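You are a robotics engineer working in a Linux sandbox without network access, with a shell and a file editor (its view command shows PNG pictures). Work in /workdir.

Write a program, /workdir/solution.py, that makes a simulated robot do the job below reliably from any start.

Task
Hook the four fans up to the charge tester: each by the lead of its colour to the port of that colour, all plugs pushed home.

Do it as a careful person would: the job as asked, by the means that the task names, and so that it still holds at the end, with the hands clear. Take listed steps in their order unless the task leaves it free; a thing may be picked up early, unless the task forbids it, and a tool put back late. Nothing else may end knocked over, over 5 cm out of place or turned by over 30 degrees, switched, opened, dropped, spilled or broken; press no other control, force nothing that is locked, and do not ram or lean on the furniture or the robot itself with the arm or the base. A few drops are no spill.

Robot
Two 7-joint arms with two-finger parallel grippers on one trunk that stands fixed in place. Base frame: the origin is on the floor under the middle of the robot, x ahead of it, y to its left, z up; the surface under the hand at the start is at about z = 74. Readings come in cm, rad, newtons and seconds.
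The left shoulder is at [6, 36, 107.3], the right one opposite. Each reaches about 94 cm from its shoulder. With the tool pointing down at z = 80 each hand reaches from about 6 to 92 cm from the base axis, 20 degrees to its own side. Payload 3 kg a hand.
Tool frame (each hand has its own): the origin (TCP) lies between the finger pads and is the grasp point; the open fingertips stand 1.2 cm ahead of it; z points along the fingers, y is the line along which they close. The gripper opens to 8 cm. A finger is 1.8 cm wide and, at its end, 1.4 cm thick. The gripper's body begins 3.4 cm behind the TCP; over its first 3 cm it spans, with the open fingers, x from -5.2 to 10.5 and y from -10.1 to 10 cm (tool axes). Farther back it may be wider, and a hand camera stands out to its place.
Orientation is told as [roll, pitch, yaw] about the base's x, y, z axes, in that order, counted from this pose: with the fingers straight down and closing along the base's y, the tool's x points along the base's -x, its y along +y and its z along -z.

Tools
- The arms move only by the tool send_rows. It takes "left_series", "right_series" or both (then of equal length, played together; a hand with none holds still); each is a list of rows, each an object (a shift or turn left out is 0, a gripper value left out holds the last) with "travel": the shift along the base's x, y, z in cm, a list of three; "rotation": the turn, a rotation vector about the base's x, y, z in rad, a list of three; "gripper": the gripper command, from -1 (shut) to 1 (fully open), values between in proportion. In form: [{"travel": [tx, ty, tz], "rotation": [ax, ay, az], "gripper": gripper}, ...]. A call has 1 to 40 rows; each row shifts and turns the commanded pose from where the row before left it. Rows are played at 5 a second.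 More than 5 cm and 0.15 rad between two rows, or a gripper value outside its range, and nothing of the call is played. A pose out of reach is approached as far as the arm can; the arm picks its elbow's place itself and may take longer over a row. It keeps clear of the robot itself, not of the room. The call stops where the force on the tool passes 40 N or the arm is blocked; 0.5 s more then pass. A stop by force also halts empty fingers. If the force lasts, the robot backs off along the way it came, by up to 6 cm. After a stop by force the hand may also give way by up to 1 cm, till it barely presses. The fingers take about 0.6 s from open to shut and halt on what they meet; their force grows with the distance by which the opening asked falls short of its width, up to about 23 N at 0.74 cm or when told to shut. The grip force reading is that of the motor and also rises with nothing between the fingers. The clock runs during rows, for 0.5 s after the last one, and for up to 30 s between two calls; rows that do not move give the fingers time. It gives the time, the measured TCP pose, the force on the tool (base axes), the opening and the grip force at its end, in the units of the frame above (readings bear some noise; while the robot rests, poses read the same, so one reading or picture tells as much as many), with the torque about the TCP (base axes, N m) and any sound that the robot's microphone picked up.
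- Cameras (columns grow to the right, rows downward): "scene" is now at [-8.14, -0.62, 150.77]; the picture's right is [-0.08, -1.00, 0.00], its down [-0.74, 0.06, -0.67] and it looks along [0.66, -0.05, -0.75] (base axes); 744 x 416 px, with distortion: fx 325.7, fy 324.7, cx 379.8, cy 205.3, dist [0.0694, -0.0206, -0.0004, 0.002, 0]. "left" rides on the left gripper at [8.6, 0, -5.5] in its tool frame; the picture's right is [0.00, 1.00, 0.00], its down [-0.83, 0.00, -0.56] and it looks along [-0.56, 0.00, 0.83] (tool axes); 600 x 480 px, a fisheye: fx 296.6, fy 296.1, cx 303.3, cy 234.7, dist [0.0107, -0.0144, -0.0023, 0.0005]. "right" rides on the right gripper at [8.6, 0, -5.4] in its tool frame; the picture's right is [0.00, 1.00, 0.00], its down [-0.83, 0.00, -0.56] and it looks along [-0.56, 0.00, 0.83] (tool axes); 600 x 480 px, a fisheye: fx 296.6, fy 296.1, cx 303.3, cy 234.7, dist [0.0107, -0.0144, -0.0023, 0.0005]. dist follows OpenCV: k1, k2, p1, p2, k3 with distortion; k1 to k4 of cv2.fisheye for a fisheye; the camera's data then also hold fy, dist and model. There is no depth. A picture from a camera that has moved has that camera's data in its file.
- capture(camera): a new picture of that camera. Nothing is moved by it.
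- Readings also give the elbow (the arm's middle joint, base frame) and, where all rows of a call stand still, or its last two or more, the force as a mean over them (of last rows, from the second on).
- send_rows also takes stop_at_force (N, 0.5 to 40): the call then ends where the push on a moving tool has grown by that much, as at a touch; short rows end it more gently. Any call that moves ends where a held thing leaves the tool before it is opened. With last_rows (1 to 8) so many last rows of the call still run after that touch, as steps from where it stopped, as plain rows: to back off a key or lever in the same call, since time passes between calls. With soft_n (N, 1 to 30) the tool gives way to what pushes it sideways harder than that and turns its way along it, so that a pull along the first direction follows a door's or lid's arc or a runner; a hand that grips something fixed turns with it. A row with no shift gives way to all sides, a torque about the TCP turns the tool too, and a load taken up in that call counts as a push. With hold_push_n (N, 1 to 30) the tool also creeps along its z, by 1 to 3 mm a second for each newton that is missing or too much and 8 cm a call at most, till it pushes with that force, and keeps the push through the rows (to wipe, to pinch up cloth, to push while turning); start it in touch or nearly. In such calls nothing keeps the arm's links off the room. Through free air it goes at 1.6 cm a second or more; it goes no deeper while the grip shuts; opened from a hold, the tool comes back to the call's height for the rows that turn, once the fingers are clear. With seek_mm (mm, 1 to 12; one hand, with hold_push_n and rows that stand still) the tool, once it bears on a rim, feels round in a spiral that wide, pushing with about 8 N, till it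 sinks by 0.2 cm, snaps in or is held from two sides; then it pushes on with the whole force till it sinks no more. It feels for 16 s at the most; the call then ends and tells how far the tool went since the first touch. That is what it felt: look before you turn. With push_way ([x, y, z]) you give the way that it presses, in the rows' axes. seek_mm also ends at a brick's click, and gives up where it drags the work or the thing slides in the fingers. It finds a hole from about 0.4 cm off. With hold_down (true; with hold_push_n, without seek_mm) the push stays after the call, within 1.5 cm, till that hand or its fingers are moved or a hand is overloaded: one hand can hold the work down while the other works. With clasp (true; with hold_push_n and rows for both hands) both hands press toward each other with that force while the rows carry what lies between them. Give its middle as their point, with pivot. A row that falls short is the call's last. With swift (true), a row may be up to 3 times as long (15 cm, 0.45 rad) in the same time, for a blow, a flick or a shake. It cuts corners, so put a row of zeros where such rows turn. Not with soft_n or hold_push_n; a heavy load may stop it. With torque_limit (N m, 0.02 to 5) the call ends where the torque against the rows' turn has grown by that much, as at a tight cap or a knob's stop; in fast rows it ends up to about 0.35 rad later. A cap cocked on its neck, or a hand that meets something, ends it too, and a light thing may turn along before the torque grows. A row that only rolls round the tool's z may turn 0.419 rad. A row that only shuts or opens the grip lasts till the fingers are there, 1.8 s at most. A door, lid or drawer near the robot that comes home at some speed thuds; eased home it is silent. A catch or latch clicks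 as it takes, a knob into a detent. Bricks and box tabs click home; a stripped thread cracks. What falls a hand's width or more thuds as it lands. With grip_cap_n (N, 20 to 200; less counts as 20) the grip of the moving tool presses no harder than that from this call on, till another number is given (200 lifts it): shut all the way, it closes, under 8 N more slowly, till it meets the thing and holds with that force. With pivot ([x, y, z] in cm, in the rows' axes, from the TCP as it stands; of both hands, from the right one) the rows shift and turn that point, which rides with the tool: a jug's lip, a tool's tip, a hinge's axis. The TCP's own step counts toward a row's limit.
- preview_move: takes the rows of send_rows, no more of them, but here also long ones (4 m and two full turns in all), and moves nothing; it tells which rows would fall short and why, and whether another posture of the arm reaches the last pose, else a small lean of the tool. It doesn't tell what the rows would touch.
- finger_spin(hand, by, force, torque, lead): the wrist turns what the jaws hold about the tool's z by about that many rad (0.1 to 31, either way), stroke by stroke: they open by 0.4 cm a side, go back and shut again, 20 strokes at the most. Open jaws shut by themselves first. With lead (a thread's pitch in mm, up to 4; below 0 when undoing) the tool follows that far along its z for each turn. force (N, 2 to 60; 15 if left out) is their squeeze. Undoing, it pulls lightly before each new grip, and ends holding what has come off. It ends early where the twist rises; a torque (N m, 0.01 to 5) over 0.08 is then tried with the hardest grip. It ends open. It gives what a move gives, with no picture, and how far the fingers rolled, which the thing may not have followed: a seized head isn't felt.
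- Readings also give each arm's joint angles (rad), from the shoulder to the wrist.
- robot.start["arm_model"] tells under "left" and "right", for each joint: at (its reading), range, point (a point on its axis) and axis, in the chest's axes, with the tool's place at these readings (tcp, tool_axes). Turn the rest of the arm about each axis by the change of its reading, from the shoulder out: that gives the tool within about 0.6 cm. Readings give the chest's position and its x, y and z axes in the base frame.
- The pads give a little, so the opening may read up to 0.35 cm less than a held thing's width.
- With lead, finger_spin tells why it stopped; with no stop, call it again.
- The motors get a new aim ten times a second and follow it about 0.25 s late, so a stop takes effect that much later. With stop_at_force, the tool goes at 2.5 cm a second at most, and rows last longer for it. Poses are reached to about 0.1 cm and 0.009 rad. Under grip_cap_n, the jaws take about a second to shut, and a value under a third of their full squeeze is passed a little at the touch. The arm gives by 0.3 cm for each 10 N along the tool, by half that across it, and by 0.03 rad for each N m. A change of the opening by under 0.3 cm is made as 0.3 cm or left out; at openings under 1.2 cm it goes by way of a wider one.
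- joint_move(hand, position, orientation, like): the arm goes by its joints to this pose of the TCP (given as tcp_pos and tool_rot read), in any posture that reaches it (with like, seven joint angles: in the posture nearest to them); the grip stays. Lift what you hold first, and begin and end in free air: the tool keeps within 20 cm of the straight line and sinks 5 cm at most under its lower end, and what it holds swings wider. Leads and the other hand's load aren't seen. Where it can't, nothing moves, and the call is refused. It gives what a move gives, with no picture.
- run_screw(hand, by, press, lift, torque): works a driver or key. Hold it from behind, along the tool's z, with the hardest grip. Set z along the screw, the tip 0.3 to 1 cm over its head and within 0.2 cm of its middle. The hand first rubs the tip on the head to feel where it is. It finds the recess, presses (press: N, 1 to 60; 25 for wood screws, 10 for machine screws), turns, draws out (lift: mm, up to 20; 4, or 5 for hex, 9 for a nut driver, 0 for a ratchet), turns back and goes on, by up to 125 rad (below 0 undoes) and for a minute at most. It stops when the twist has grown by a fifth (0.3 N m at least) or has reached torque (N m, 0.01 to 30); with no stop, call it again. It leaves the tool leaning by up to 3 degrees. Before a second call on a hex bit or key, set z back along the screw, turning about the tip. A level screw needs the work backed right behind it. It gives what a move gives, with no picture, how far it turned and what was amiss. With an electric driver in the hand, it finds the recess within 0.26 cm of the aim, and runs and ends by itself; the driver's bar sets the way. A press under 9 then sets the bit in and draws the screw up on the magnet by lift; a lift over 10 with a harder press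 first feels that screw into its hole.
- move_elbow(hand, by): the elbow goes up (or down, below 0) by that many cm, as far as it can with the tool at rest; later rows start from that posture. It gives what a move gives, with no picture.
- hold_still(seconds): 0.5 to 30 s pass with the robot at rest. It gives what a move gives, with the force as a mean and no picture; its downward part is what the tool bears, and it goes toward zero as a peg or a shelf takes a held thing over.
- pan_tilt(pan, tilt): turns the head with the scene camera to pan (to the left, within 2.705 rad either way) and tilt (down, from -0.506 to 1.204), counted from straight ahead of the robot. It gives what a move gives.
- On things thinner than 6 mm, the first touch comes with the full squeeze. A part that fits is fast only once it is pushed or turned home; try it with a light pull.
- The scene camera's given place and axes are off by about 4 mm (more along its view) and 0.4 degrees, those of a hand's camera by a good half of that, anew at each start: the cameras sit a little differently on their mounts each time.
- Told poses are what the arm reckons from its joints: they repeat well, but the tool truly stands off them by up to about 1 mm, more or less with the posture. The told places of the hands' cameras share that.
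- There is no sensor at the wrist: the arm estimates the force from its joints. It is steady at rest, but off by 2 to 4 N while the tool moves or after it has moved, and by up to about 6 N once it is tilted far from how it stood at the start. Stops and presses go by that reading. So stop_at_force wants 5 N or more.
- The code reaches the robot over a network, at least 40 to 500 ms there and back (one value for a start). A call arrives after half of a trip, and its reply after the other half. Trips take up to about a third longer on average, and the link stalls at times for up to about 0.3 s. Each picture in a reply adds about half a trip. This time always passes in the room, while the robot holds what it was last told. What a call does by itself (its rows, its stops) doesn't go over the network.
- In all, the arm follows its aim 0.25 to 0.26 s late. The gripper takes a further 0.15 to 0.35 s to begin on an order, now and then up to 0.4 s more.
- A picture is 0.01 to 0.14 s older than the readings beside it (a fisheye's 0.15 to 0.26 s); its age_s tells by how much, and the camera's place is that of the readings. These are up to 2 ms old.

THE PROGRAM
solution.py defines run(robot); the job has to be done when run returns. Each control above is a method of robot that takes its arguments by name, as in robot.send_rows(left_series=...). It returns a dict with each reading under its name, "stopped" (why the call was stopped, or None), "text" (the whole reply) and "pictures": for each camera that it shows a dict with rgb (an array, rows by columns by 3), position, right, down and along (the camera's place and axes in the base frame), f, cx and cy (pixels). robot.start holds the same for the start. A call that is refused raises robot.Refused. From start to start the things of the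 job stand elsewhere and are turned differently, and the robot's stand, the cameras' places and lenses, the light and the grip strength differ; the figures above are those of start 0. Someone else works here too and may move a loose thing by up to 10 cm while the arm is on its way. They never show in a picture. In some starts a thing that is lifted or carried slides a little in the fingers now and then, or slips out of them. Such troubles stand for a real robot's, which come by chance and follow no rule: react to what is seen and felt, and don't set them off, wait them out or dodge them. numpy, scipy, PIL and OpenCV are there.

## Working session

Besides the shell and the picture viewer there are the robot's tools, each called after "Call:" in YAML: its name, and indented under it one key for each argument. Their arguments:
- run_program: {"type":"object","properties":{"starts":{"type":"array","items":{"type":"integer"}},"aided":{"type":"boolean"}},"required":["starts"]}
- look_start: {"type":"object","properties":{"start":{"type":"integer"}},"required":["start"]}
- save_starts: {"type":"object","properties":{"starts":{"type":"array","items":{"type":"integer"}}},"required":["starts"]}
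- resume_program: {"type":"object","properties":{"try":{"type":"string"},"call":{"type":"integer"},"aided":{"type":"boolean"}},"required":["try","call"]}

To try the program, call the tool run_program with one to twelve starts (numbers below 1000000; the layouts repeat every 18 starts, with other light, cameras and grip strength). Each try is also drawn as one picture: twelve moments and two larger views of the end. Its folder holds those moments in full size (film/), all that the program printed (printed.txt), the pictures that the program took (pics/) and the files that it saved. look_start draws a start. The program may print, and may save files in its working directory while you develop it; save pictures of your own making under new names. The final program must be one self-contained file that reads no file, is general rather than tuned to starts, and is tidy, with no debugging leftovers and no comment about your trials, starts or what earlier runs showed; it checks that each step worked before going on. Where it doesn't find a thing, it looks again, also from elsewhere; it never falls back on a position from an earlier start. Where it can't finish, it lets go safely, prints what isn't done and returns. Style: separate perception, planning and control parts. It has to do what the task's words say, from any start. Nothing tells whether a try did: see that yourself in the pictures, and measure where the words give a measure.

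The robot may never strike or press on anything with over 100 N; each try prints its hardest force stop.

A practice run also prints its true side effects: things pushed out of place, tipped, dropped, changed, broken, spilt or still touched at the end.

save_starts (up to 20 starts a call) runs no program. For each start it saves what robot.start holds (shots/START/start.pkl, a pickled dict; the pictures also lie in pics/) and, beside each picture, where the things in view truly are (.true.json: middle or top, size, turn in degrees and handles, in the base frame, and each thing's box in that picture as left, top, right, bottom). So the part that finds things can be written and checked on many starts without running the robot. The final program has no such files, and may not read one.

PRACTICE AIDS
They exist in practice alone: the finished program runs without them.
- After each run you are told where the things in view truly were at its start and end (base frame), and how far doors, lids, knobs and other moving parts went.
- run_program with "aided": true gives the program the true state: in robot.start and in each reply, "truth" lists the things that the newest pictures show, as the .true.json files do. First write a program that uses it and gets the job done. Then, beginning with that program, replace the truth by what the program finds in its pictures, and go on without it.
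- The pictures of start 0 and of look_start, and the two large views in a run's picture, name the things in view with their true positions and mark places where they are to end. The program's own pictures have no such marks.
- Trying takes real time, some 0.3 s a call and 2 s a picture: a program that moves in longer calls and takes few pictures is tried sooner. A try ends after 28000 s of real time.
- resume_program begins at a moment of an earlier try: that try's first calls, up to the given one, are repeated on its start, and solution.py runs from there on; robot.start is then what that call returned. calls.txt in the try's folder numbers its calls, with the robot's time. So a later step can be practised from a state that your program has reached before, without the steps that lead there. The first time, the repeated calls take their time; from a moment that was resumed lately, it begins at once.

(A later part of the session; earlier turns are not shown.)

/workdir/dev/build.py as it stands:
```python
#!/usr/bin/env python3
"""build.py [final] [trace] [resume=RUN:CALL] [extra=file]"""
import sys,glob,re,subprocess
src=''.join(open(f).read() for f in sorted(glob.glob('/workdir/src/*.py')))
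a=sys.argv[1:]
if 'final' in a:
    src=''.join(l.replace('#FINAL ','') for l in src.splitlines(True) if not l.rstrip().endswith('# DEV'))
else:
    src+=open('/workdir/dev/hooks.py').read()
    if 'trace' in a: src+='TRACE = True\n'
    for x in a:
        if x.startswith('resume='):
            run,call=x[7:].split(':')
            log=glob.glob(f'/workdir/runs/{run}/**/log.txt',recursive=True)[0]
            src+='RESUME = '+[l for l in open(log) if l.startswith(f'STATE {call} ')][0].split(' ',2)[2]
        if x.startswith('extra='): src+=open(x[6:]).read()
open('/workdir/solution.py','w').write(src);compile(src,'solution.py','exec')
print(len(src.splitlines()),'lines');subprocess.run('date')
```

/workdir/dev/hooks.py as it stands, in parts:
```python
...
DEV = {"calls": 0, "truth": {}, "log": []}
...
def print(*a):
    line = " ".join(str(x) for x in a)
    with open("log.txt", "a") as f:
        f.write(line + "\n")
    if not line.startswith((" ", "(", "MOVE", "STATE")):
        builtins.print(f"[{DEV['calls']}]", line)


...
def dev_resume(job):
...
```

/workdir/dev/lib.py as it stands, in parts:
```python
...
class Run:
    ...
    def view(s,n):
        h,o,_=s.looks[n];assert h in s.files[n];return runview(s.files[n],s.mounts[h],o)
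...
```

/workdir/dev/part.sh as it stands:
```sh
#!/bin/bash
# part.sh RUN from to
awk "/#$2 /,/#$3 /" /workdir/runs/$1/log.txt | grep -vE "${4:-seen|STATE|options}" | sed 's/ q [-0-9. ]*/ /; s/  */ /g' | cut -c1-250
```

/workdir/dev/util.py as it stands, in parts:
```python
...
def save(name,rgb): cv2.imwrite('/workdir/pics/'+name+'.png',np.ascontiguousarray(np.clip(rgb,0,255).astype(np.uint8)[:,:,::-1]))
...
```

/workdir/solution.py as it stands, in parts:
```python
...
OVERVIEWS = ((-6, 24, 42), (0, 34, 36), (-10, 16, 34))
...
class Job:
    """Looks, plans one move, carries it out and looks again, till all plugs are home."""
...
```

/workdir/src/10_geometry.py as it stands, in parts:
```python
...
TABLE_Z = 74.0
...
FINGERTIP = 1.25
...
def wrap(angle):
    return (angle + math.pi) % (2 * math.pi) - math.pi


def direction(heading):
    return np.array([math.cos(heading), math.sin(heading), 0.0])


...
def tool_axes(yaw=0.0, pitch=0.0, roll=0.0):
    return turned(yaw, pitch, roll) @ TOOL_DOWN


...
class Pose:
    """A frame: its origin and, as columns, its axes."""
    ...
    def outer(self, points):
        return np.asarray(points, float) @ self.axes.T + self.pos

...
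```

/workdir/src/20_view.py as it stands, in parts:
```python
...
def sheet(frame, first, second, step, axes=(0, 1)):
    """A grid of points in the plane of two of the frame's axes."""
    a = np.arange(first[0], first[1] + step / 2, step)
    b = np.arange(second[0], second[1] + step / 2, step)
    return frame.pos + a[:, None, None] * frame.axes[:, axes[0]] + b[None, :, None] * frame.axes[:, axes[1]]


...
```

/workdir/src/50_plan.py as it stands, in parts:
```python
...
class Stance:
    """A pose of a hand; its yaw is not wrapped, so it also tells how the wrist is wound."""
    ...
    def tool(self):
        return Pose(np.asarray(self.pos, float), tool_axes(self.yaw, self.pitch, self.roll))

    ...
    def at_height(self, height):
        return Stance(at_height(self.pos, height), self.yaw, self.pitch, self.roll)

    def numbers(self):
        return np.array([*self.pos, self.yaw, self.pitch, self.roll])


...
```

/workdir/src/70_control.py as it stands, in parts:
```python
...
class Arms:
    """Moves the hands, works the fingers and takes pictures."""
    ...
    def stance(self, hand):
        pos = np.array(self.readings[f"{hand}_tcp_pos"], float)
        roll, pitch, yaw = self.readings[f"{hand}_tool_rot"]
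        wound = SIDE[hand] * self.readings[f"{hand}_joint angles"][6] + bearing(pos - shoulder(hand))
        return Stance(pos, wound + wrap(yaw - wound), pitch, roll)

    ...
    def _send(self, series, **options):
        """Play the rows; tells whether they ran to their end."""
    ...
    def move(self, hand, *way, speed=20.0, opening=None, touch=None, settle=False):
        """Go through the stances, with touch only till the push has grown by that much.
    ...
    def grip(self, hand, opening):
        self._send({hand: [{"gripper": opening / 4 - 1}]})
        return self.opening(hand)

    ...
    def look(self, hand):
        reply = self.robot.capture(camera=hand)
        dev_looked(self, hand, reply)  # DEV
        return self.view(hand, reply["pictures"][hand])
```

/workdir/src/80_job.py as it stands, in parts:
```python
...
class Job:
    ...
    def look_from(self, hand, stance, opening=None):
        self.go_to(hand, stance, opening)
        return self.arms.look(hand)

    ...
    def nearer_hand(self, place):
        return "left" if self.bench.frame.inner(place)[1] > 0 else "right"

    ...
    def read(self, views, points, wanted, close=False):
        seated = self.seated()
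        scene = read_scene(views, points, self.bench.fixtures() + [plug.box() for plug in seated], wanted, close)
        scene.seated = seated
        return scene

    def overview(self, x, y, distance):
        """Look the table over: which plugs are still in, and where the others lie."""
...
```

```bash
cd /workdir/dev; python3 build.py final; bash part.sh 021_start61 99 122 "STATE|seat|pink|green|blue" | head -40; echo ......; bash part.sh 021_start61 253 296 "STATE|#[0-9]+ [0-9.]+ [lr]|seat|pink|green|blue" | head -40
```

```text
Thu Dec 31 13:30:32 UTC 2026
1519 lines
 #99 268.6 r [53.41, -27.76, 83.02] [0.0, -0.002, -2.95] F [-0.5, 0.5, 0.5] 0.0 32.0 
The narrow yellow plug needs another go: it slipped out of the fingers.
 #100 269.8 r [53.41, -27.76, 83.02] [0.0, -0.002, -2.95] F [-0.6, 0.3, 0.7] 2.61 0.1 
 #101 271.1 r [53.44, -27.79, 85.96] [0.0, -0.003, -2.95] F [0.2, -0.1, 0.9] 2.61 0.1 
 #102 277.9 l [63.11, 12.0, 105.87] [0.004, 0.218, 0.002] F [2.0, 0.4, -1.5] 8.01 0.1 
 #102 277.9 r [63.09, -36.1, 105.85] [0.0, 0.227, -0.004] F [0.4, -0.6, 0.0] 8.01 0.0 
 #103 look left 8.01
 #104 look right 8.01
 seen ('yellow', 'narrow') [ 58.6 -26.9 74.5] 177 rise 0 0.008 true-est [-0.29 -0.05 0.3 ] dyaw -0 tilt 90 z [74.0, 75.5]
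 #105 293.9 l [54.02, 66.05, 111.93] [-0.009, 0.005, -0.003] F [0.8, -1.3, -0.8] 8.01 0.0 
 #106 300.4 r [58.9, -27.07, 83.9] [-0.004, -0.002, 3.095] F [-0.3, 0.7, 0.3] 2.58 0.1 
 #107 look right 2.58
 close ('yellow', 'narrow') [ 58.5 -26.9 74.5] 177 rise -2 0.044 true-est [-0.44 0.03 0.26] dyaw -0 tilt 90 z [74.0, 75.5]
MOVE ('yellow', 'narrow') right ahead [ 58.82 -26.87 75.33 3.09 0. 0. ] cost 1.2 None
 #108 303.0 r [58.85, -26.88, 81.02] [-0.004, -0.002, 3.095] F [-0.6, 0.5, 0.4] 2.58 0.1 
 #109 306.4 r [58.83, -26.83, 75.4] [0.002, 0.003, 3.094] F [0.0, -0.3, -0.1] 2.58 0.2 
 #110 307.5 r [58.84, -26.83, 75.41] [0.002, 0.003, 3.094] F [0.0, -0.2, -0.1] 1.47 41.2 
The narrow yellow plug needs another go: the fingers closed to 1.47 cm.
 #111 308.5 r [58.84, -26.83, 75.4] [0.002, 0.003, 3.094] F [-0.2, -0.2, -0.1] 2.55 0.1 
 #112 310.5 r [58.79, -26.87, 86.02] [0.002, 0.003, 3.094] F [-0.1, 0.4, -0.5] 2.55 0.1 
 #113 316.9 l [63.1, 12.03, 105.8] [0.007, 0.225, -0.004] F [1.4, 0.1, 0.2] 8.01 0.0 
 #113 316.9 r [63.14, -36.01, 105.85] [0.002, 0.225, -0.005] F [-0.7, -0.4, -1.8] 7.98 0.0 
 #114 look left 8.01
 #115 look right 7.98
 seen ('yellow', 'narrow') [ 58.6 -26.8 74.5] 177 rise 0 0.008 true-est [-0.28 -0.05 0.3 ] dyaw -0 tilt 90 z [74.0, 75.5]
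 #116 333.4 l [53.94, 66.04, 111.97] [0.0, 0.007, 0.004] F [1.7, -0.5, -1.8] 8.01 0.0 
 #117 340.0 r [58.98, -26.95, 83.93] [0.0, 0.004, 3.09] F [-1.0, 0.6, 0.9] 2.58 0.1 
 #118 look right 2.58
 close ('yellow', 'narrow') [ 58.5 -26.8 74.5] 177 rise -2 0.042 true-est [-0.42 -0.03 0.27] dyaw 0 tilt 90 z [74.0, 75.5]
MOVE ('yellow', 'narrow') right ahead [ 58.84 -26.83 75.33 3.08 0. 0. ] cost 3.2 None
 #119 343.0 r [58.84, -26.83, 81.03] [0.0, 0.004, 3.082] F [-0.7, -0.3, 1.3] 2.58 0.0 
 #120 346.4 r [58.86, -26.86, 75.28] [0.0, -0.005, 3.082] F [-1.3, 0.4, 0.0] 2.58 0.0 
 #121 347.6 r [58.86, -26.86, 75.28] [0.0, -0.005, 3.082] F [-1.3, 0.6, 0.0] 1.47 40.9 
The narrow yellow plug needs another go: the fingers closed to 1.47 cm.
 #122 348.6 r [58.86, -26.86, 75.28] [0.0, -0.005, 3.082] F [-1.2, 0.5, 0.0] 2.55 0.1 
......
The narrow yellow plug needs another go: the fingers closed to 1.44 cm.
 #257 look left 8.01
 #258 look right 8.01
 seen ('yellow', 'narrow') [ 58.6 -26.6 74.5] 175 rise 0 0.009 true-est [-0.34 -0.09 0.3 ] dyaw 0 tilt 90 z [74.0, 75.5]
 #260 look left 8.01
 #261 look right 8.01
 seen ('yellow', 'narrow') [ 58.7 -26.4 74.5] 175 rise -0 0.012 true-est [-0.35 0.05 0.3 ] dyaw -0 tilt 90 z [74.0, 75.5]
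 #263 look left 8.01
 #264 look right 8.01
 seen ('yellow', 'narrow') [ 58.7 -26.6 74.5] 175 rise 0 0.020 true-est [-0.27 -0.11 0.3 ] dyaw 0 tilt 90 z [74.0, 75.5]
MOVE ('yellow', 'wide') right ahead [ 75.54 -19.9 78.46 -0. 0. 0. ] cost 3.7 lay None
 untwist
 #277 look right 1.59
 hold misfit 0.019 [ 0.1 0.01 -0.02] [-0.002 -0.064 0.005]
 held ('yellow', 'wide') [ 66.7 -19.8 77.8] 0 rise 4 0.000 true-est [-0.09 0.04 -0.08] dyaw 1 tilt 90 z [77.2, 78.2]
 pushed True [0.09 0.04 0.16]
 #283 look left 8.01
 #284 look right 7.98
 seen ('yellow', 'narrow') [ 60.7 -58.6 74.5] -79 rise -0 0.016 true-est [-0.33 0.32 0.2 ] dyaw 1 tilt 90 z [74.0, 75.3]
 #286 look left 8.01
 #287 look right 7.98
 seen ('yellow', 'narrow') [ 60.7 -58.5 74.5] -78 rise 0 0.009 true-est [-0.28 0.32 0.2 ] dyaw 0 tilt 90 z [74.0, 75.3]
 #289 look left 8.01
 #290 look right 7.98
 seen ('yellow', 'narrow') [ 60.8 -58.7 74.5] -79 rise 0 0.021 true-est [-0.47 0.3 0.2 ] dyaw 1 tilt 90 z [74.0, 75.3]
MOVE ('yellow', 'wide') right ahead [ 75.54 -19.9 78.46 -0. 0. 0. ] cost 3.7 lay None
```

```bash
cd /workdir/dev; bash part.sh 021_start58 20 29 "STATE|seat|seen..'(pink|green|blue)" | head -20; echo ....; bash part.sh 021_start58 110 176 "STATE|#[0-9]+ [0-9.]+ [lr]|seat|pink|green|untwist" | head -50
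cat > /tmp/a.py <<'E'
import sys; sys.path.insert(0,'/workdir/dev')
from lib import *
r=Run('021_start58');q=Run('021_start61')
ims=[r.view(n).rgb.astype(np.uint8) for n in (28,147,257)]+[q.view(107).rgb.astype(np.uint8)]
save(np.vstack([np.hstack(ims[:2]),np.hstack(ims[2:])]))
E
python3 /tmp/a.py
```

```text
 #20 36.4 r [58.38, -33.46, 85.17] [-0.002, -0.375, 0.002] F [-0.2, 0.3, -1.1] 8.0 0.0 
 #21 look right 8.0
('blue', 'narrow') 2 [ 62.35 -33.57 77.65] 0.4
('blue', 'wide') 5 [62.23 0.54 77.64] 1.4
('green', 'narrow') 3 [62.18 17.44 77.61] 0.2
('green', 'wide') 5 [62.24 5.74 77.65] 1.2
('pink', 'narrow') 2 [62.17 29.44 77.61] 0.2
('pink', 'wide') 4 [62.24 -4.65 77.64] 1.2
('yellow', 'narrow') 3 [ 62.34 -21.54 77.67] 0.5
('yellow', 'wide') 5 [62.27 -9.85 77.66] 1.1
 #22 40.9 l [48.07, 21.91, 105.89] [-0.004, 0.223, 0.003] F [0.0, 2.0, 1.9] 8.0 0.1 
 #22 40.9 r [48.17, -26.2, 105.86] [0.003, 0.225, 0.004] F [-1.2, -1.4, -1.5] 8.0 0.0 
 untwist
 #23 42.8 r [48.16, -26.2, 105.83] [0.003, 0.223, 0.004] F [-0.9, -0.1, 0.2] 8.0 0.1 
 #24 look left 8.0
 #25 look right 8.0
 seen ('yellow', 'narrow') [59.2 25. 74.5] 89 rise -0 0.012 true-est [-0.12 0.06 -0. ] dyaw 1 tilt 90 z [74.0, 75.0]
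 seen ('yellow', 'wide') [ 62.9 -26. 74.5] -83 rise -0 0.017 true-est [-0.1 -0.33 -0. ] dyaw -3 tilt 90 z [74.0, 75.0]
 options [(('pink', 'wide'), 5.7, 32.7), (('yellow', 'wide'), 2.6, 29.6), (('green', 'wide'), 0.7, 30.1), (('blue', 'wide'), 3.3, 30.3)]
 #26 52.3 l [53.97, 65.96, 112.05] [0.0, 0.005, 0.0] F [-0.7, 0.6, 0.7] 8.0 0.0 
....
The wide blue plug needs another go: it slipped out of the fingers.
 #113 look left 8.0
 #114 look right 7.96
 seen ('yellow', 'narrow') [59.1 25. 74.5] 89 rise -0 0.013 true-est [-0.09 0.02 -0. ] dyaw 1 tilt 90 z [74.0, 75.0]
 seen ('yellow', 'wide') [ 62.9 -26. 74.5] -83 rise -0 0.011 true-est [-0.11 -0.3 -0. ] dyaw -3 tilt 90 z [74.0, 75.0]
 seen ('blue', 'narrow') [ 43.8 -27.5 74.5] 31 rise -0 0.015 true-est [ -8.65 -17.27 0.01] dyaw -143 tilt 90 z [74.0, 75.4]
 seen ('blue', 'wide') [ 45.5 -46.8 74.5] 68 rise 0 0.112 true-est [17.26 9.06 0.43] dyaw -127 tilt 91 z [74.0, 75.8]
 #117 look right 3.04
 close ('blue', 'wide') [ 45.3 -46.7 74.9] 67 rise 0 EDGE 0.018 true-est [17.15 0.21 -9.06] dyaw -126 tilt 91 z [74.0, 75.8]
MOVE ('blue', 'wide') right ahead [ 45.14 -47.05 75.33 1.17 0. 0. ] cost 3.0 [ 48.17 -48.39 75.53 1.06 0. 0. ]
 #128 look left 8.0
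 #129 look right 8.0
 seen ('yellow', 'narrow') [59.2 25. 74.5] 89 rise -0 0.015 true-est [-0.09 0.07 -0. ] dyaw 1 tilt 90 z [74.0, 75.0]
 seen ('yellow', 'wide') [ 62.9 -26. 74.5] -83 rise -0 0.013 true-est [-0.11 -0.33 -0. ] dyaw -3 tilt 90 z [74.0, 75.0]
 seen ('blue', 'narrow') [ 43.7 -27.6 74.5] 25 rise -0 0.018 true-est [ -2.99 -22.41 -0.13] dyaw 174 tilt 90 z [74.0, 75.3]
 seen ('blue', 'wide') [ 50.7 -49.3 74.5] 41 rise 0 0.080 true-est [ 8.86 21.1 0.25] dyaw -65 tilt 90 z [74.0, 75.7]
 #132 look right 2.98
 close ('blue', 'wide') [ 50.3 -49.2 74.9] 42 rise 0 EDGE 0.014 true-est [ 9.33 -0.18 -20.66] dyaw -66 tilt 90 z [74.0, 75.7]
MOVE ('blue', 'wide') right ahead [ 50.09 -49.45 75.33 0.73 0. 0. ] cost 3.1 [ 46.12 -46.36 75.53 0.9 0. 0. ]
 #143 look left 8.0
 #144 look right 7.96
 seen ('yellow', 'narrow') [59.1 25. 74.5] 89 rise -0 0.014 true-est [-0.11 0.03 -0. ] dyaw 1 tilt 90 z [74.0, 75.0]
 seen ('yellow', 'wide') [ 62.9 -26. 74.5] -83 rise -0 0.015 true-est [-0.11 -0.32 -0. ] dyaw -3 tilt 90 z [74.0, 75.0]
 seen ('blue', 'wide') [ 47.7 -46.8 74.5] 55 rise 0 0.112 true-est [13.37 14.38 0.33] dyaw -68 tilt 90 z [74.0, 75.7]
 seen ('blue', 'narrow') [ 43.7 -27.6 74.5] 25 rise -0 0.018 true-est [ -4.7 -18.87 -0.1 ] dyaw -172 tilt 90 z [74.0, 75.3]
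 #147 look right 2.96
The wide blue plug needs another go: it no longer lies where it was seen.
 #151 look left 8.0
 #152 look right 8.0
 seen ('yellow', 'narrow') [59.1 25. 74.5] 89 rise -0 0.015 true-est [-0.1 0.05 -0. ] dyaw 1 tilt 90 z [74.0, 75.0]
 seen ('yellow', 'wide') [ 62.9 -26. 74.5] -83 rise -0 0.014 true-est [-0.11 -0.3 -0. ] dyaw -3 tilt 90 z [74.0, 75.0]
 seen ('blue', 'wide') [ 47.6 -46.8 74.5] 55 rise 0 0.114 true-est [13.34 14.43 0.36] dyaw -68 tilt 90 z [74.0, 75.7]
 seen ('blue', 'narrow') [ 43.7 -27.6 74.5] 25 rise -0 0.018 true-est [ -4.64 -18.89 -0.1 ] dyaw -172 tilt 90 z [74.0, 75.3]
 #155 look right 2.96
 close ('blue', 'wide') [ 47.4 -46.7 74.8] 55 rise 0 EDGE 0.014 true-est [ 13.46 -0.06 -14.04] dyaw -68 tilt 90 z [74.0, 75.7]
 #157 look right 2.56
The wide blue plug needs another go: it no longer lies where it was seen.
 #161 look left 8.0
 #162 look right 8.0
 seen ('yellow', 'narrow') [59.2 25. 74.5] 89 rise -0 0.013 true-est [-0.11 0.08 -0. ] dyaw 1 tilt 90 z [74.0, 75.0]
 seen ('yellow', 'wide') [ 62.9 -26. 74.5] -82 rise -0 0.014 true-est [-0.14 -0.32 -0. ] dyaw -4 tilt 90 z [74.0, 75.0]
 seen ('blue', 'wide') [ 47.7 -46.7 74.5] 55 rise -0 0.118 true-est [13.21 14.49 0.38] dyaw -68 tilt 90 z [74.0, 75.7]
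 seen ('blue', 'narrow') [ 43.7 -27.6 74.5] 25 rise -0 0.015 true-est [ -4.7 -18.85 -0.09] dyaw -172 tilt 90 z [74.0, 75.3]
 #165 look right 3.04
 close ('blue', 'wide') [ 47.3 -46.7 74.8] 55 rise 0 EDGE 0.014 true-est [ 13.46 -0.09 -14.03] dyaw -68 tilt 90 z [74.0, 75.7]
 #167 look right 2.64
The wide blue plug needs another go: it no longer lies where it was seen.
 #171 look left 8.0
 #172 look right 7.96
 seen ('yellow', 'narrow') [59.2 25. 74.5] 89 rise -0 0.013 true-est [-0.12 0.05 -0. ] dyaw 1 tilt 90 z [74.0, 75.0]Traceback (most recent call last):
  File "/tmp/a.py", line 5, in <module>
    save(np.vstack([np.hstack(ims[:2]),np.hstack(ims[2:])]))
    ~~~~^^^^^^^^^^^^^^^^^^^^^^^^^^^^^^^^^^^^^^^^^^^^^^^^^^^^
TypeError: save() missing 1 required positional argument: 'rgb'
```

View /workdir/pics/a.png

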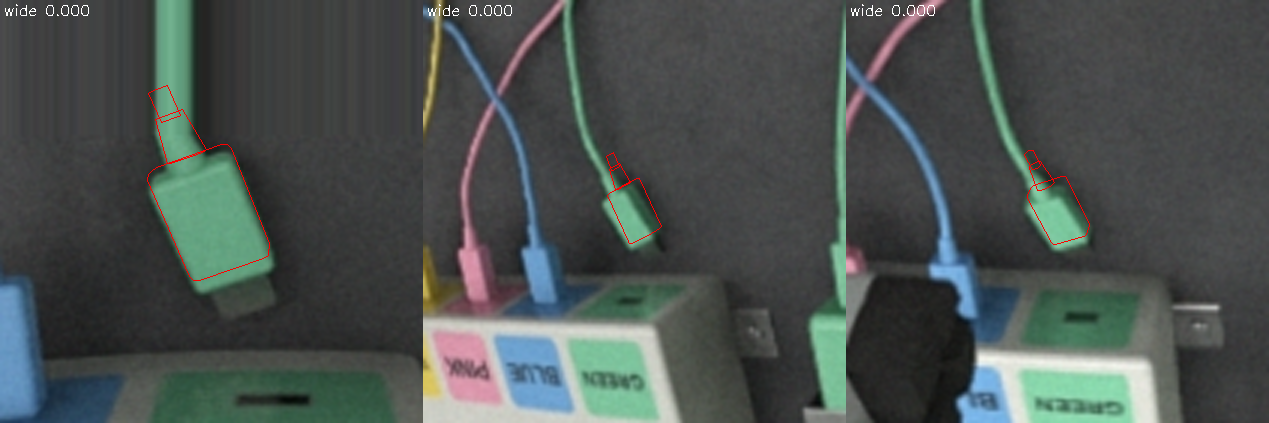

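```bash
cd /workdir/dev; cat util.py; sed -i "s|save(np|save('/workdir/pics/a.png',np|" /tmp/a.py; python3 /tmp/a.py
```

```text
import sys, json, glob, os, pickle
sys.path.insert(0,'/workdir/dev')
from base import *
def load(path):
    path=path.replace('.png','').replace('.json','')
    d=json.load(open(path+'.json')); d['rgb']=cv2.imread(path+'.png')[:,:,::-1].copy(); return d
def save(name,rgb): cv2.imwrite('/workdir/pics/'+name+'.png',np.ascontiguousarray(np.clip(rgb,0,255).astype(np.uint8)[:,:,::-1]))
def montage(ims,cols):
    h=max(i.shape[0] for i in ims); w=max(i.shape[1] for i in ims)
    rows=(len(ims)+cols-1)//cols
    M=np.zeros((rows*h,cols*w,3),np.uint8)
    for k,i in enumerate(ims):
        if i.ndim==2: i=np.dstack([i]*3)
        M[k//cols*h:k//cols*h+i.shape[0],k%cols*w:k%cols*w+i.shape[1]]=np.clip(i,0,255)
    return M
def tri(vs,pxs):
    A=np.zeros((3,3));b=np.zeros(3)
    for v,p in zip(vs,pxs):
        d=v.rays(p);M=np.eye(3)-np.outer(d,d);A+=M;b+=M@v.pos
    X=np.linalg.solve(A,b)
    return X,[np.round(v.project(X)-p,1) for v,p in zip(vs,pxs)]
np.set_printoptions(precision=3,suppress=True,linewidth=200)
def rect(v,o,eu,ev,ru,rv,res,grid=1.0):
    us=np.arange(ru[0],ru[1],res);vs=np.arange(rv[0],rv[1],res)
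    P=np.array(o,float)+us[None,:,None]*np.array(eu,float)+vs[:,None,None]*np.array(ev,float)
    q=v.project(P).astype(np.float32)
    im=cv2.remap(v.rgb,q[...,0],q[...,1],cv2.INTER_CUBIC)
    if grid:
        for a in np.arange(np.ceil(ru[0]/grid)*grid,ru[1],grid):
            for b in np.arange(np.ceil(rv[0]/grid)*grid,rv[1],grid):
                cv2.circle(im,(int(round((a-ru[0])/res)),int(round((b-rv[0])/res))),3 if a==0 and b==0 else 1,(255,0,0),-1)
    return im
```

View /workdir/pics/a.png

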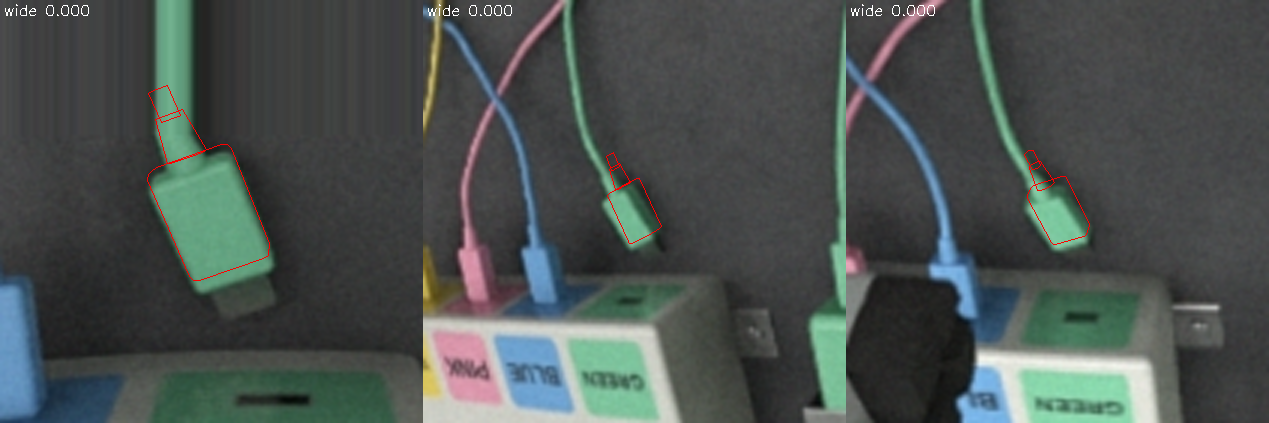

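```bash
cd /workdir/dev; sed -i "s|'/workdir/pics/a.png'|'a'|" /tmp/a.py; python3 /tmp/a.py
```

```text
(no output)
```

View /workdir/pics/a.png

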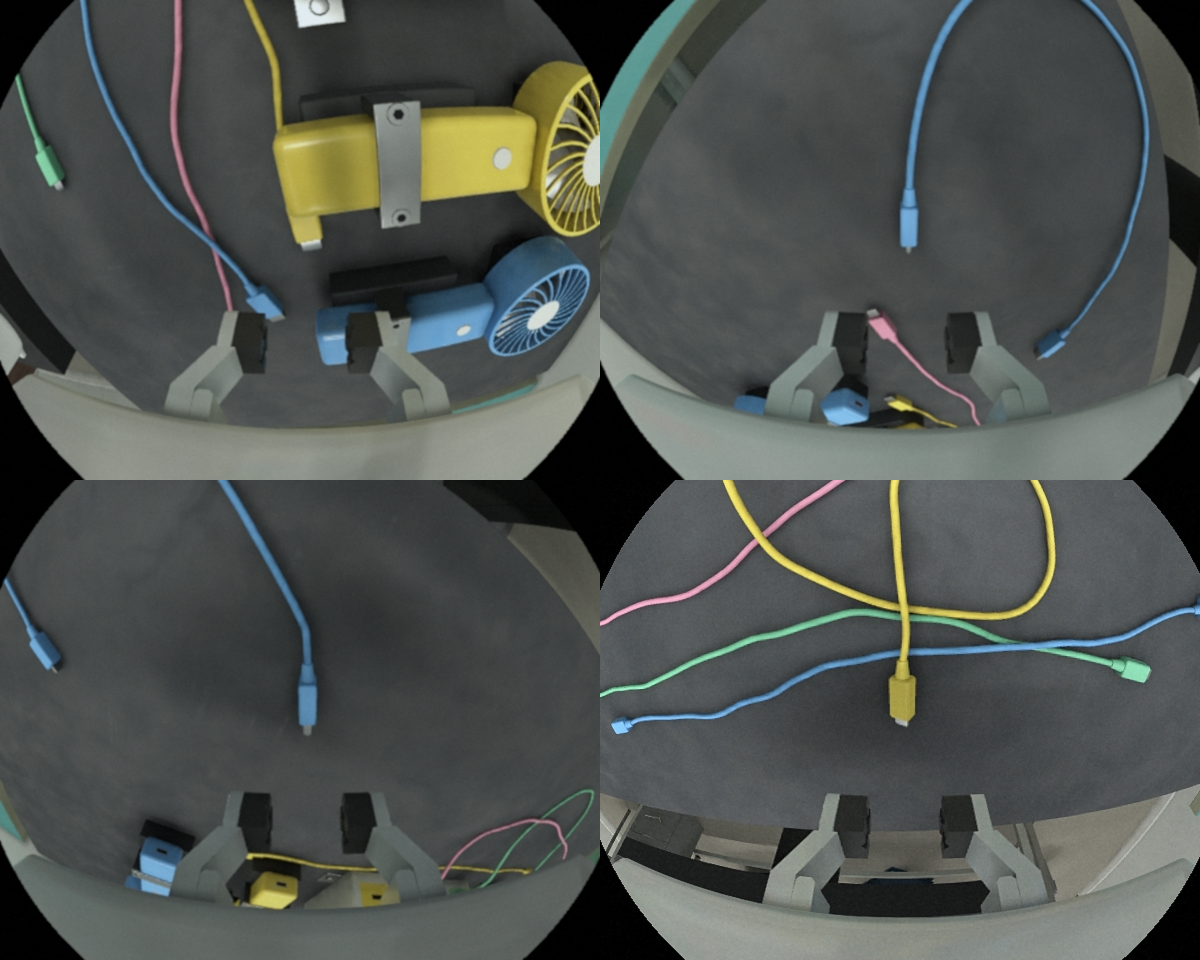

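```bash
cd /workdir/dev; grep -o "^STATE [0-9]*" ../runs/021_start54/log.txt | tr '\n' ' '; echo; grep -o "^STATE [0-9]*" ../runs/021_start61/log.txt | tr '\n' ' '; echo;  grep -o "^STATE [0-9]*" ../runs/021_start58/log.txt | tr '\n' ' '; sed -n '145,152p' ../runs/021_start54/calls.txt | cut -c1-150
cat > e8.py <<'E'


def run(robot):
    job = Job(Arms(robot)); dev_resume(job); arms = job.arms
    scene = job.overview(*OVERVIEWS[0])
    def tr(key):
        t = DEV["truth"].get(f"{key[1]} {key[0]} plug"); return t["centre"], t["foot_top_z"], t["yaw"]
    for key, sign in TESTS:
        plug = min(scene.plugs, key=lambda p: np.linalg.norm(p.pose.pos - tr(key)[0]))
        hand = job.nearer_hand(plug.pose.pos)
        for _ in range(1):
            yaw = min((wrap(plug.pose.heading + a) for a in (0, math.pi)), key=abs)
            hover = Stance(at_height(tr(key)[0], 10), yaw)
            view = job.look_from(hand, hover, 2.6)
            points = sheet(Pose(at_height(hover.pos, 0.4), job.bench.frame.axes), (-13, 13), (-13, 13), 0.1)
            near = job.read([view], points, {plug.key, plug.mate}, close=True)
            plug = min(near.plugs, key=lambda p: np.linalg.norm(p.pose.pos - tr(key)[0]))
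        yaw = min((wrap(plug.pose.heading + a) for a in (0, math.pi)), key=abs)
        print("before", key, tr(key), tr(plug.mate if plug.key == key else plug.key)[1], plug.key, plug.on_edge)
        arms.grip(hand, 0.0)
        across = sign * direction(yaw + math.pi / 2)
        arms.move(hand, Stance(at_height(plug.pose.pos - 0.7 * across, FINGERTIP + 2.1), yaw), speed=8.0)
        out = []
        arms._send({hand: [{}] * 8}, hold_push_n=6.0)
        for i in range(14):
            h = arms.stance(hand).pos[2] - TABLE_Z - FINGERTIP
            out.append((round(float(h), 2), arms.readings[hand + "_wrist_force"][2]))
            if h < 1.05: break
            arms._send({hand: [{"travel": (0.1 * across).tolist()}] * 3 + [{}]}, hold_push_n=6.0)
        print("heights", out)
        arms.move(hand, arms.stance(hand).at_height(10), speed=8.0, settle=True)
        arms.grip(hand, 2.6)
        arms.look(hand)
        print("after", key, tr(key))
        scene = job.overview(*OVERVIEWS[0])
        print("later", key, tr(key))
E
(cat e8.py; echo 'TESTS=[(("blue","wide"),1),(("blue","narrow"),1)]') > /tmp/e.py; python3 build.py resume=021_start54:149 extra=/tmp/e.py
```

```text
STATE 21 STATE 36 STATE 51 STATE 67 STATE 87 STATE 104 STATE 119 STATE 135 STATE 149 STATE 163 STATE 177 STATE 192 STATE 209 STATE 218 STATE 238 STATE 254 STATE 271 STATE 288 STATE 306 STATE 324 STATE 342 STATE 360 STATE 378 STATE 396 
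STATE 21 STATE 41 STATE 58 STATE 72 STATE 87 STATE 101 STATE 112 STATE 123 STATE 134 STATE 145 STATE 156 STATE 167 STATE 178 STATE 189 STATE 200 STATE 211 STATE 222 STATE 233 STATE 244 STATE 255 STATE 281 STATE 306 STATE 332 STATE 348 
STATE 21 STATE 30 STATE 44 STATE 64 STATE 78 STATE 94 STATE 111 STATE 125 STATE 140 STATE 149 STATE 159 STATE 169 STATE 177 STATE 191 STATE 211 STATE 227 STATE 235 STATE 243 STATE 251 STATE 259 STATE 267 STATE 282 STATE 297 STATE 312 145 356.1 s send_rows
146 357.4 s send_rows
147 358.6 s send_rows
148 359.9 s send_rows
149 361.4 s send_rows
150 366.2 s send_rows
151 366.4 s capture
152 366.8 s capture
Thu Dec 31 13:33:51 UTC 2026
1652 lines
```

Call:
resume_program:
  try: "021_start54"
  call: 149
  aided: true

```text
start 54: the program ran to its end; ended at 458 s after 55 calls; force stops 0; side effects: none; picture: runs/022_start54/film.png
truly, at the start (base frame, cm): pink lead middle [57.3, -20.5, 74.3]; wide pink plug middle [63.2, 4.4, 74.6], turned -14.0 degrees; narrow pink plug middle [51.5, -45.3, 74.5], turned 164.0 degrees; green lead middle [42.8, -19.5, 74.2]; wide green plug middle [39.7, 5.9, 74.5], turned 7.0 degrees; narrow green plug middle [45.8, -44.8, 74.5], turned -173.0 degrees; yellow lead middle [61.2, 3.4, 74.2]; wide yellow plug middle [66.9, -21.5, 74.5], turned -167.0 degrees; narrow yellow plug middle [55.5, 28.2, 74.5], turned 13.0 degrees; blue lead middle [47.8, -13.0, 74.2]; wide blue plug middle [51.1, -38.4, 74.5], turned -175.0 degrees; narrow blue plug middle [44.1, 12.2, 74.5], turned 8.0 degrees
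truly, at the end (base frame, cm): pink lead middle [55.8, 7.2, 75.5]; wide pink plug middle [65.9, -9.6, 77.6], turned -90.0 degrees; narrow pink plug middle [65.8, 24.5, 77.6], turned -90.0 degrees; green lead middle [42.8, -19.5, 74.2]; wide green plug middle [39.7, 5.9, 74.5], turned 7.0 degrees; narrow green plug middle [45.8, -44.8, 74.5], turned -173.0 degrees; yellow lead middle [60.7, 3.3, 74.2]; wide yellow plug middle [66.8, -21.5, 74.5], turned -162.0 degrees; narrow yellow plug middle [55.5, 28.2, 74.5], turned 13.0 degrees; blue lead middle [51.0, -58.6, 74.7]; wide blue plug middle [54.6, -43.7, 74.8], turned -94.0 degrees; narrow blue plug middle [58.1, -51.3, 74.6], turned 154.0 degrees
[155] before ('blue', 'wide') ([56.2, -47.4, 74.8], [74.0, 75.7], -90.0) [74.0, 75.4] ('blue', 'wide') True
[172] heights [(1.6, 5.7), (1.6, 5.9), (1.59, 4.7), (1.6, 4.7), (1.61, 5.0), (1.59, 8.5), (1.59, 4.5), (1.6, 6.2), (1.58, 6.2), (1.6, 4.1), (1.59, 7.1), (1.6, 6.0), (1.61, 5.2), (1.59, 7.2)]
[175] after ('blue', 'wide') ([54.6, -43.7, 74.8], [74.0, 75.7], -87.0)
[178] later ('blue', 'wide') ([54.6, -43.7, 74.8], [74.0, 75.7], -87.0)
[181] before ('blue', 'narrow') ([54.1, -53.0, 74.6], [74.0, 75.3], 178.0) [74.0, 75.7] ('blue', 'narrow') True
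[198] heights [(1.21, 6.5), (1.21, 7.2), (1.2, 5.7), (1.2, 6.7), (1.2, 5.8), (1.2, 5.9), (1.18, 5.6), (1.2, 5.3), (1.19, 5.6), (1.19, 5.9), (1.2, 7.2), (1.2, 4.5), (1.21, 5.6), (1.22, 6.2)]
[201] after ('blue', 'narrow') ([58.1, -51.3, 74.6], [74.0, 75.3], 154.0)
[204] later ('blue', 'narrow') ([58.1, -51.3, 74.6], [74.0, 75.3], 154.0)
```

```bash
cd /workdir/dev; python3 - <<'E'
s=open('e8.py').read()
s=s.replace('''        arms.move(hand, Stance(at_height(plug.pose.pos - 0.7 * across, FINGERTIP + 2.1), yaw), speed=8.0)
''','''        roll = -0.4 * sign
        arms.move(hand, Stance(at_height(plug.pose.pos, 2.3) - FINGERTIP * tool_axes(yaw, 0, roll)[:, 2], yaw, 0, roll), speed=8.0)
''').replace("hold_push_n=6.0","hold_push_n=6.0, push_way=[0, 0, -1]").replace("h = arms.stance(hand).pos[2] - TABLE_Z - FINGERTIP","h = arms.stance(hand).tool.outer([0, 0, FINGERTIP])[2] - TABLE_Z").replace("if h < 1.05: break","if h < 0.9: break").replace("range(14)","range(9)")
open('e8.py','w').write(s)
E
(cat e8.py; echo 'TESTS=[(("blue","wide"),1),(("blue","narrow"),1)]') > /tmp/e.py; python3 build.py resume=021_start54:149 extra=/tmp/e.py
```

```text
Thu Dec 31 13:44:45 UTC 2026
1653 lines
```

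Call:
resume_program:
  try: "021_start54"
  call: 149
  aided: true

```text
start 54: the program ran to its end; ended at 435 s after 39 calls; force stops 0; side effects: none; picture: runs/023_start54/film.png
truly, at the start (base frame, cm): pink lead middle [57.3, -20.5, 74.3]; wide pink plug middle [63.2, 4.4, 74.6], turned -14.0 degrees; narrow pink plug middle [51.5, -45.3, 74.5], turned 164.0 degrees; green lead middle [42.8, -19.5, 74.2]; wide green plug middle [39.7, 5.9, 74.5], turned 7.0 degrees; narrow green plug middle [45.8, -44.8, 74.5], turned -173.0 degrees; yellow lead middle [61.2, 3.4, 74.2]; wide yellow plug middle [66.9, -21.5, 74.5], turned -167.0 degrees; narrow yellow plug middle [55.5, 28.2, 74.5], turned 13.0 degrees; blue lead middle [47.8, -13.0, 74.2]; wide blue plug middle [51.1, -38.4, 74.5], turned -175.0 degrees; narrow blue plug middle [44.1, 12.2, 74.5], turned 8.0 degrees
truly, at the end (base frame, cm): pink lead middle [55.8, 7.2, 75.5]; wide pink plug middle [65.9, -9.6, 77.6], turned -90.0 degrees; narrow pink plug middle [65.8, 24.5, 77.6], turned -90.0 degrees; green lead middle [42.8, -19.5, 74.2]; wide green plug middle [39.7, 5.9, 74.5], turned 7.0 degrees; narrow green plug middle [45.8, -44.8, 74.5], turned -173.0 degrees; yellow lead middle [60.7, 3.3, 74.2]; wide yellow plug middle [66.8, -21.5, 74.5], turned -162.0 degrees; narrow yellow plug middle [55.5, 28.2, 74.5], turned 13.0 degrees; blue lead middle [50.7, -60.2, 74.4]; wide blue plug middle [55.7, -46.8, 74.7], turned 125.0 degrees; narrow blue plug middle [56.6, -52.5, 74.5], turned -174.0 degrees
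[155] before ('blue', 'wide') ([56.2, -47.4, 74.8], [74.0, 75.7], -90.0) [74.0, 75.4] ('blue', 'wide') True
[165] heights [(1.75, 6.3), (1.75, 4.2), (1.63, 3.8), (1.64, 5.3), (1.61, 6.1), (1.54, 4.4), (1.26, -1.5), (0.48, 5.4)]
[168] after ('blue', 'wide') ([55.8, -46.8, 74.7], [73.9, 75.4], 124.0)
[171] later ('blue', 'wide') ([55.8, -46.8, 74.7], [73.9, 75.4], 124.0)
[174] before ('blue', 'narrow') ([55.9, -52.6, 74.5], [74.0, 75.0], -170.0) [73.9, 75.4] ('blue', 'narrow') False
[182] heights [(1.18, 5.6), (1.12, 5.0), (1.04, 4.8), (0.99, 6.8), (0.94, 4.8), (0.88, 6.9)]
[185] after ('blue', 'narrow') ([56.6, -52.5, 74.5], [74.0, 75.0], -174.0)
[188] later ('blue', 'narrow') ([56.6, -52.5, 74.5], [74.0, 75.0], -174.0)
```

```bash
cd /workdir/dev; cat > e9.py <<'E'


def run(robot):
    job = Job(Arms(robot)); dev_resume(job); arms = job.arms
    def tr(key):
        t = DEV["truth"].get(f"{key[1]} {key[0]} plug"); return t["centre"], t["foot_top_z"], t["yaw"]
    key = KEY
    for R in ROLLS:
        scene = job.overview(*OVERVIEWS[0])
        plug = min(scene.plugs, key=lambda p: np.linalg.norm(p.pose.pos - tr(key)[0]))
        hand = job.nearer_hand(plug.pose.pos)
        yaw = min((wrap(plug.pose.heading + a) for a in (0, math.pi)), key=abs)
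        hover = Stance(at_height(tr(key)[0], 10), yaw)
        view = job.look_from(hand, hover, 2.8)
        print("before", key, tr(key))
        if R is None: break
        points = sheet(Pose(at_height(hover.pos, 0.4), job.bench.frame.axes), (-13, 13), (-13, 13), 0.1)
        near = job.read([view], points, {key}, close=True)
        plug = min(near.plugs, key=lambda p: np.linalg.norm(p.pose.pos - tr(key)[0]))
        yaw = min((wrap(plug.pose.heading + a) for a in (0, math.pi)), key=abs)
        g = Stance(at_height(plug.pose.outer([-0.35, 0, 0]), FINGERTIP + 0.1), yaw)
        arms.move(hand, g, speed=6.0)
        print("grip", arms.grip(hand, 0.0), "yaw", yaw)
        s = math.copysign(1, math.sin(yaw))
        up = g.at_height(15)
        arms.move(hand, up, speed=10.0)
        ok = arms.move(hand, replace(up, roll=s * R), settle=True)
        print("rolled", ok, arms.stance(hand).numbers().round(2))
        arms.move(hand, replace(up, roll=s * 0.35), replace(g.at_height(FINGERTIP + 0.9), roll=s * 0.35), speed=8.0, settle=True)
        arms.grip(hand, 2.6)
        arms.move(hand, g.at_height(10), speed=8.0)
E
(cat e9.py; echo 'KEY=("yellow","narrow"); ROLLS=[1.2,1.7,2.2,None]') > /tmp/e.py; python3 build.py resume=021_start61:281 extra=/tmp/e.py
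```

```text
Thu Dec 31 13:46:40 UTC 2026
1647 lines
```

Call:
resume_program:
  try: "021_start61"
  call: 281
  aided: true

```text
start 61: the program ran to its end; ended at 1020 s after 45 calls; force stops 0; side effects: none; picture: runs/024_start61/film.png
truly, at the start (base frame, cm): pink lead middle [66.5, -8.2, 74.3]; wide pink plug middle [64.4, 17.0, 74.5], turned -3.0 degrees; narrow pink plug middle [75.5, -31.2, 74.5], turned -148.0 degrees; green lead middle [62.3, -17.2, 74.2]; wide green plug middle [60.3, 8.2, 74.5], turned 3.0 degrees; narrow green plug middle [60.6, -42.2, 74.5], turned 163.0 degrees; yellow lead middle [73.8, -11.0, 74.2]; wide yellow plug middle [68.3, -36.0, 74.5], turned 168.0 degrees; narrow yellow plug middle [79.6, 13.9, 74.5], turned -18.0 degrees; blue lead middle [61.0, -25.3, 74.3]; wide blue plug middle [66.5, -50.3, 74.5], turned -172.0 degrees; narrow blue plug middle [57.2, -0.2, 74.5], turned 6.0 degrees
truly, at the end (base frame, cm): pink lead middle [67.8, -9.1, 74.2]; wide pink plug middle [64.4, 16.1, 74.5], turned 7.0 degrees; narrow pink plug middle [75.5, -32.8, 74.5], turned -150.0 degrees; green lead middle [61.2, -17.3, 74.2]; wide green plug middle [60.2, 8.3, 74.5], turned 4.0 degrees; narrow green plug middle [60.5, -42.8, 74.5], turned 173.0 degrees; yellow lead middle [60.7, -35.6, 74.9]; wide yellow plug middle [75.9, -19.9, 77.6], turned -89.0 degrees; narrow yellow plug middle [60.8, -58.0, 74.7], turned -166.0 degrees; blue lead middle [60.5, -25.5, 74.3]; wide blue plug middle [66.3, -50.3, 74.5], turned -162.0 degrees; narrow blue plug middle [57.2, -0.3, 74.5], turned 6.0 degrees
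[287] before ('yellow', 'narrow') ([61.0, -58.2, 74.7], [74.0, 75.3], -168.0)
[289] grip 1.2 yaw -1.3748754911637973
[291] rolled True [ 60.88 -58.    89.07  -1.37  -0.01  -1.2 ]
[300] before ('yellow', 'narrow') ([60.9, -58.1, 74.7], [74.0, 75.4], -167.0)
[302] grip 1.38 yaw -1.3507849252861668
[304] rolled False [ 60.58 -58.03  88.93  -1.35   0.    -1.27]
[313] before ('yellow', 'narrow') ([60.8, -58.0, 74.7], [74.0, 75.4], -167.0)
[315] grip 1.41 yaw -1.3449484572936263
[317] rolled False [ 60.52 -57.95  88.9   -1.34  -0.    -1.28]
[326] before ('yellow', 'narrow') ([60.8, -58.0, 74.7], [74.0, 75.4], -166.0)
```

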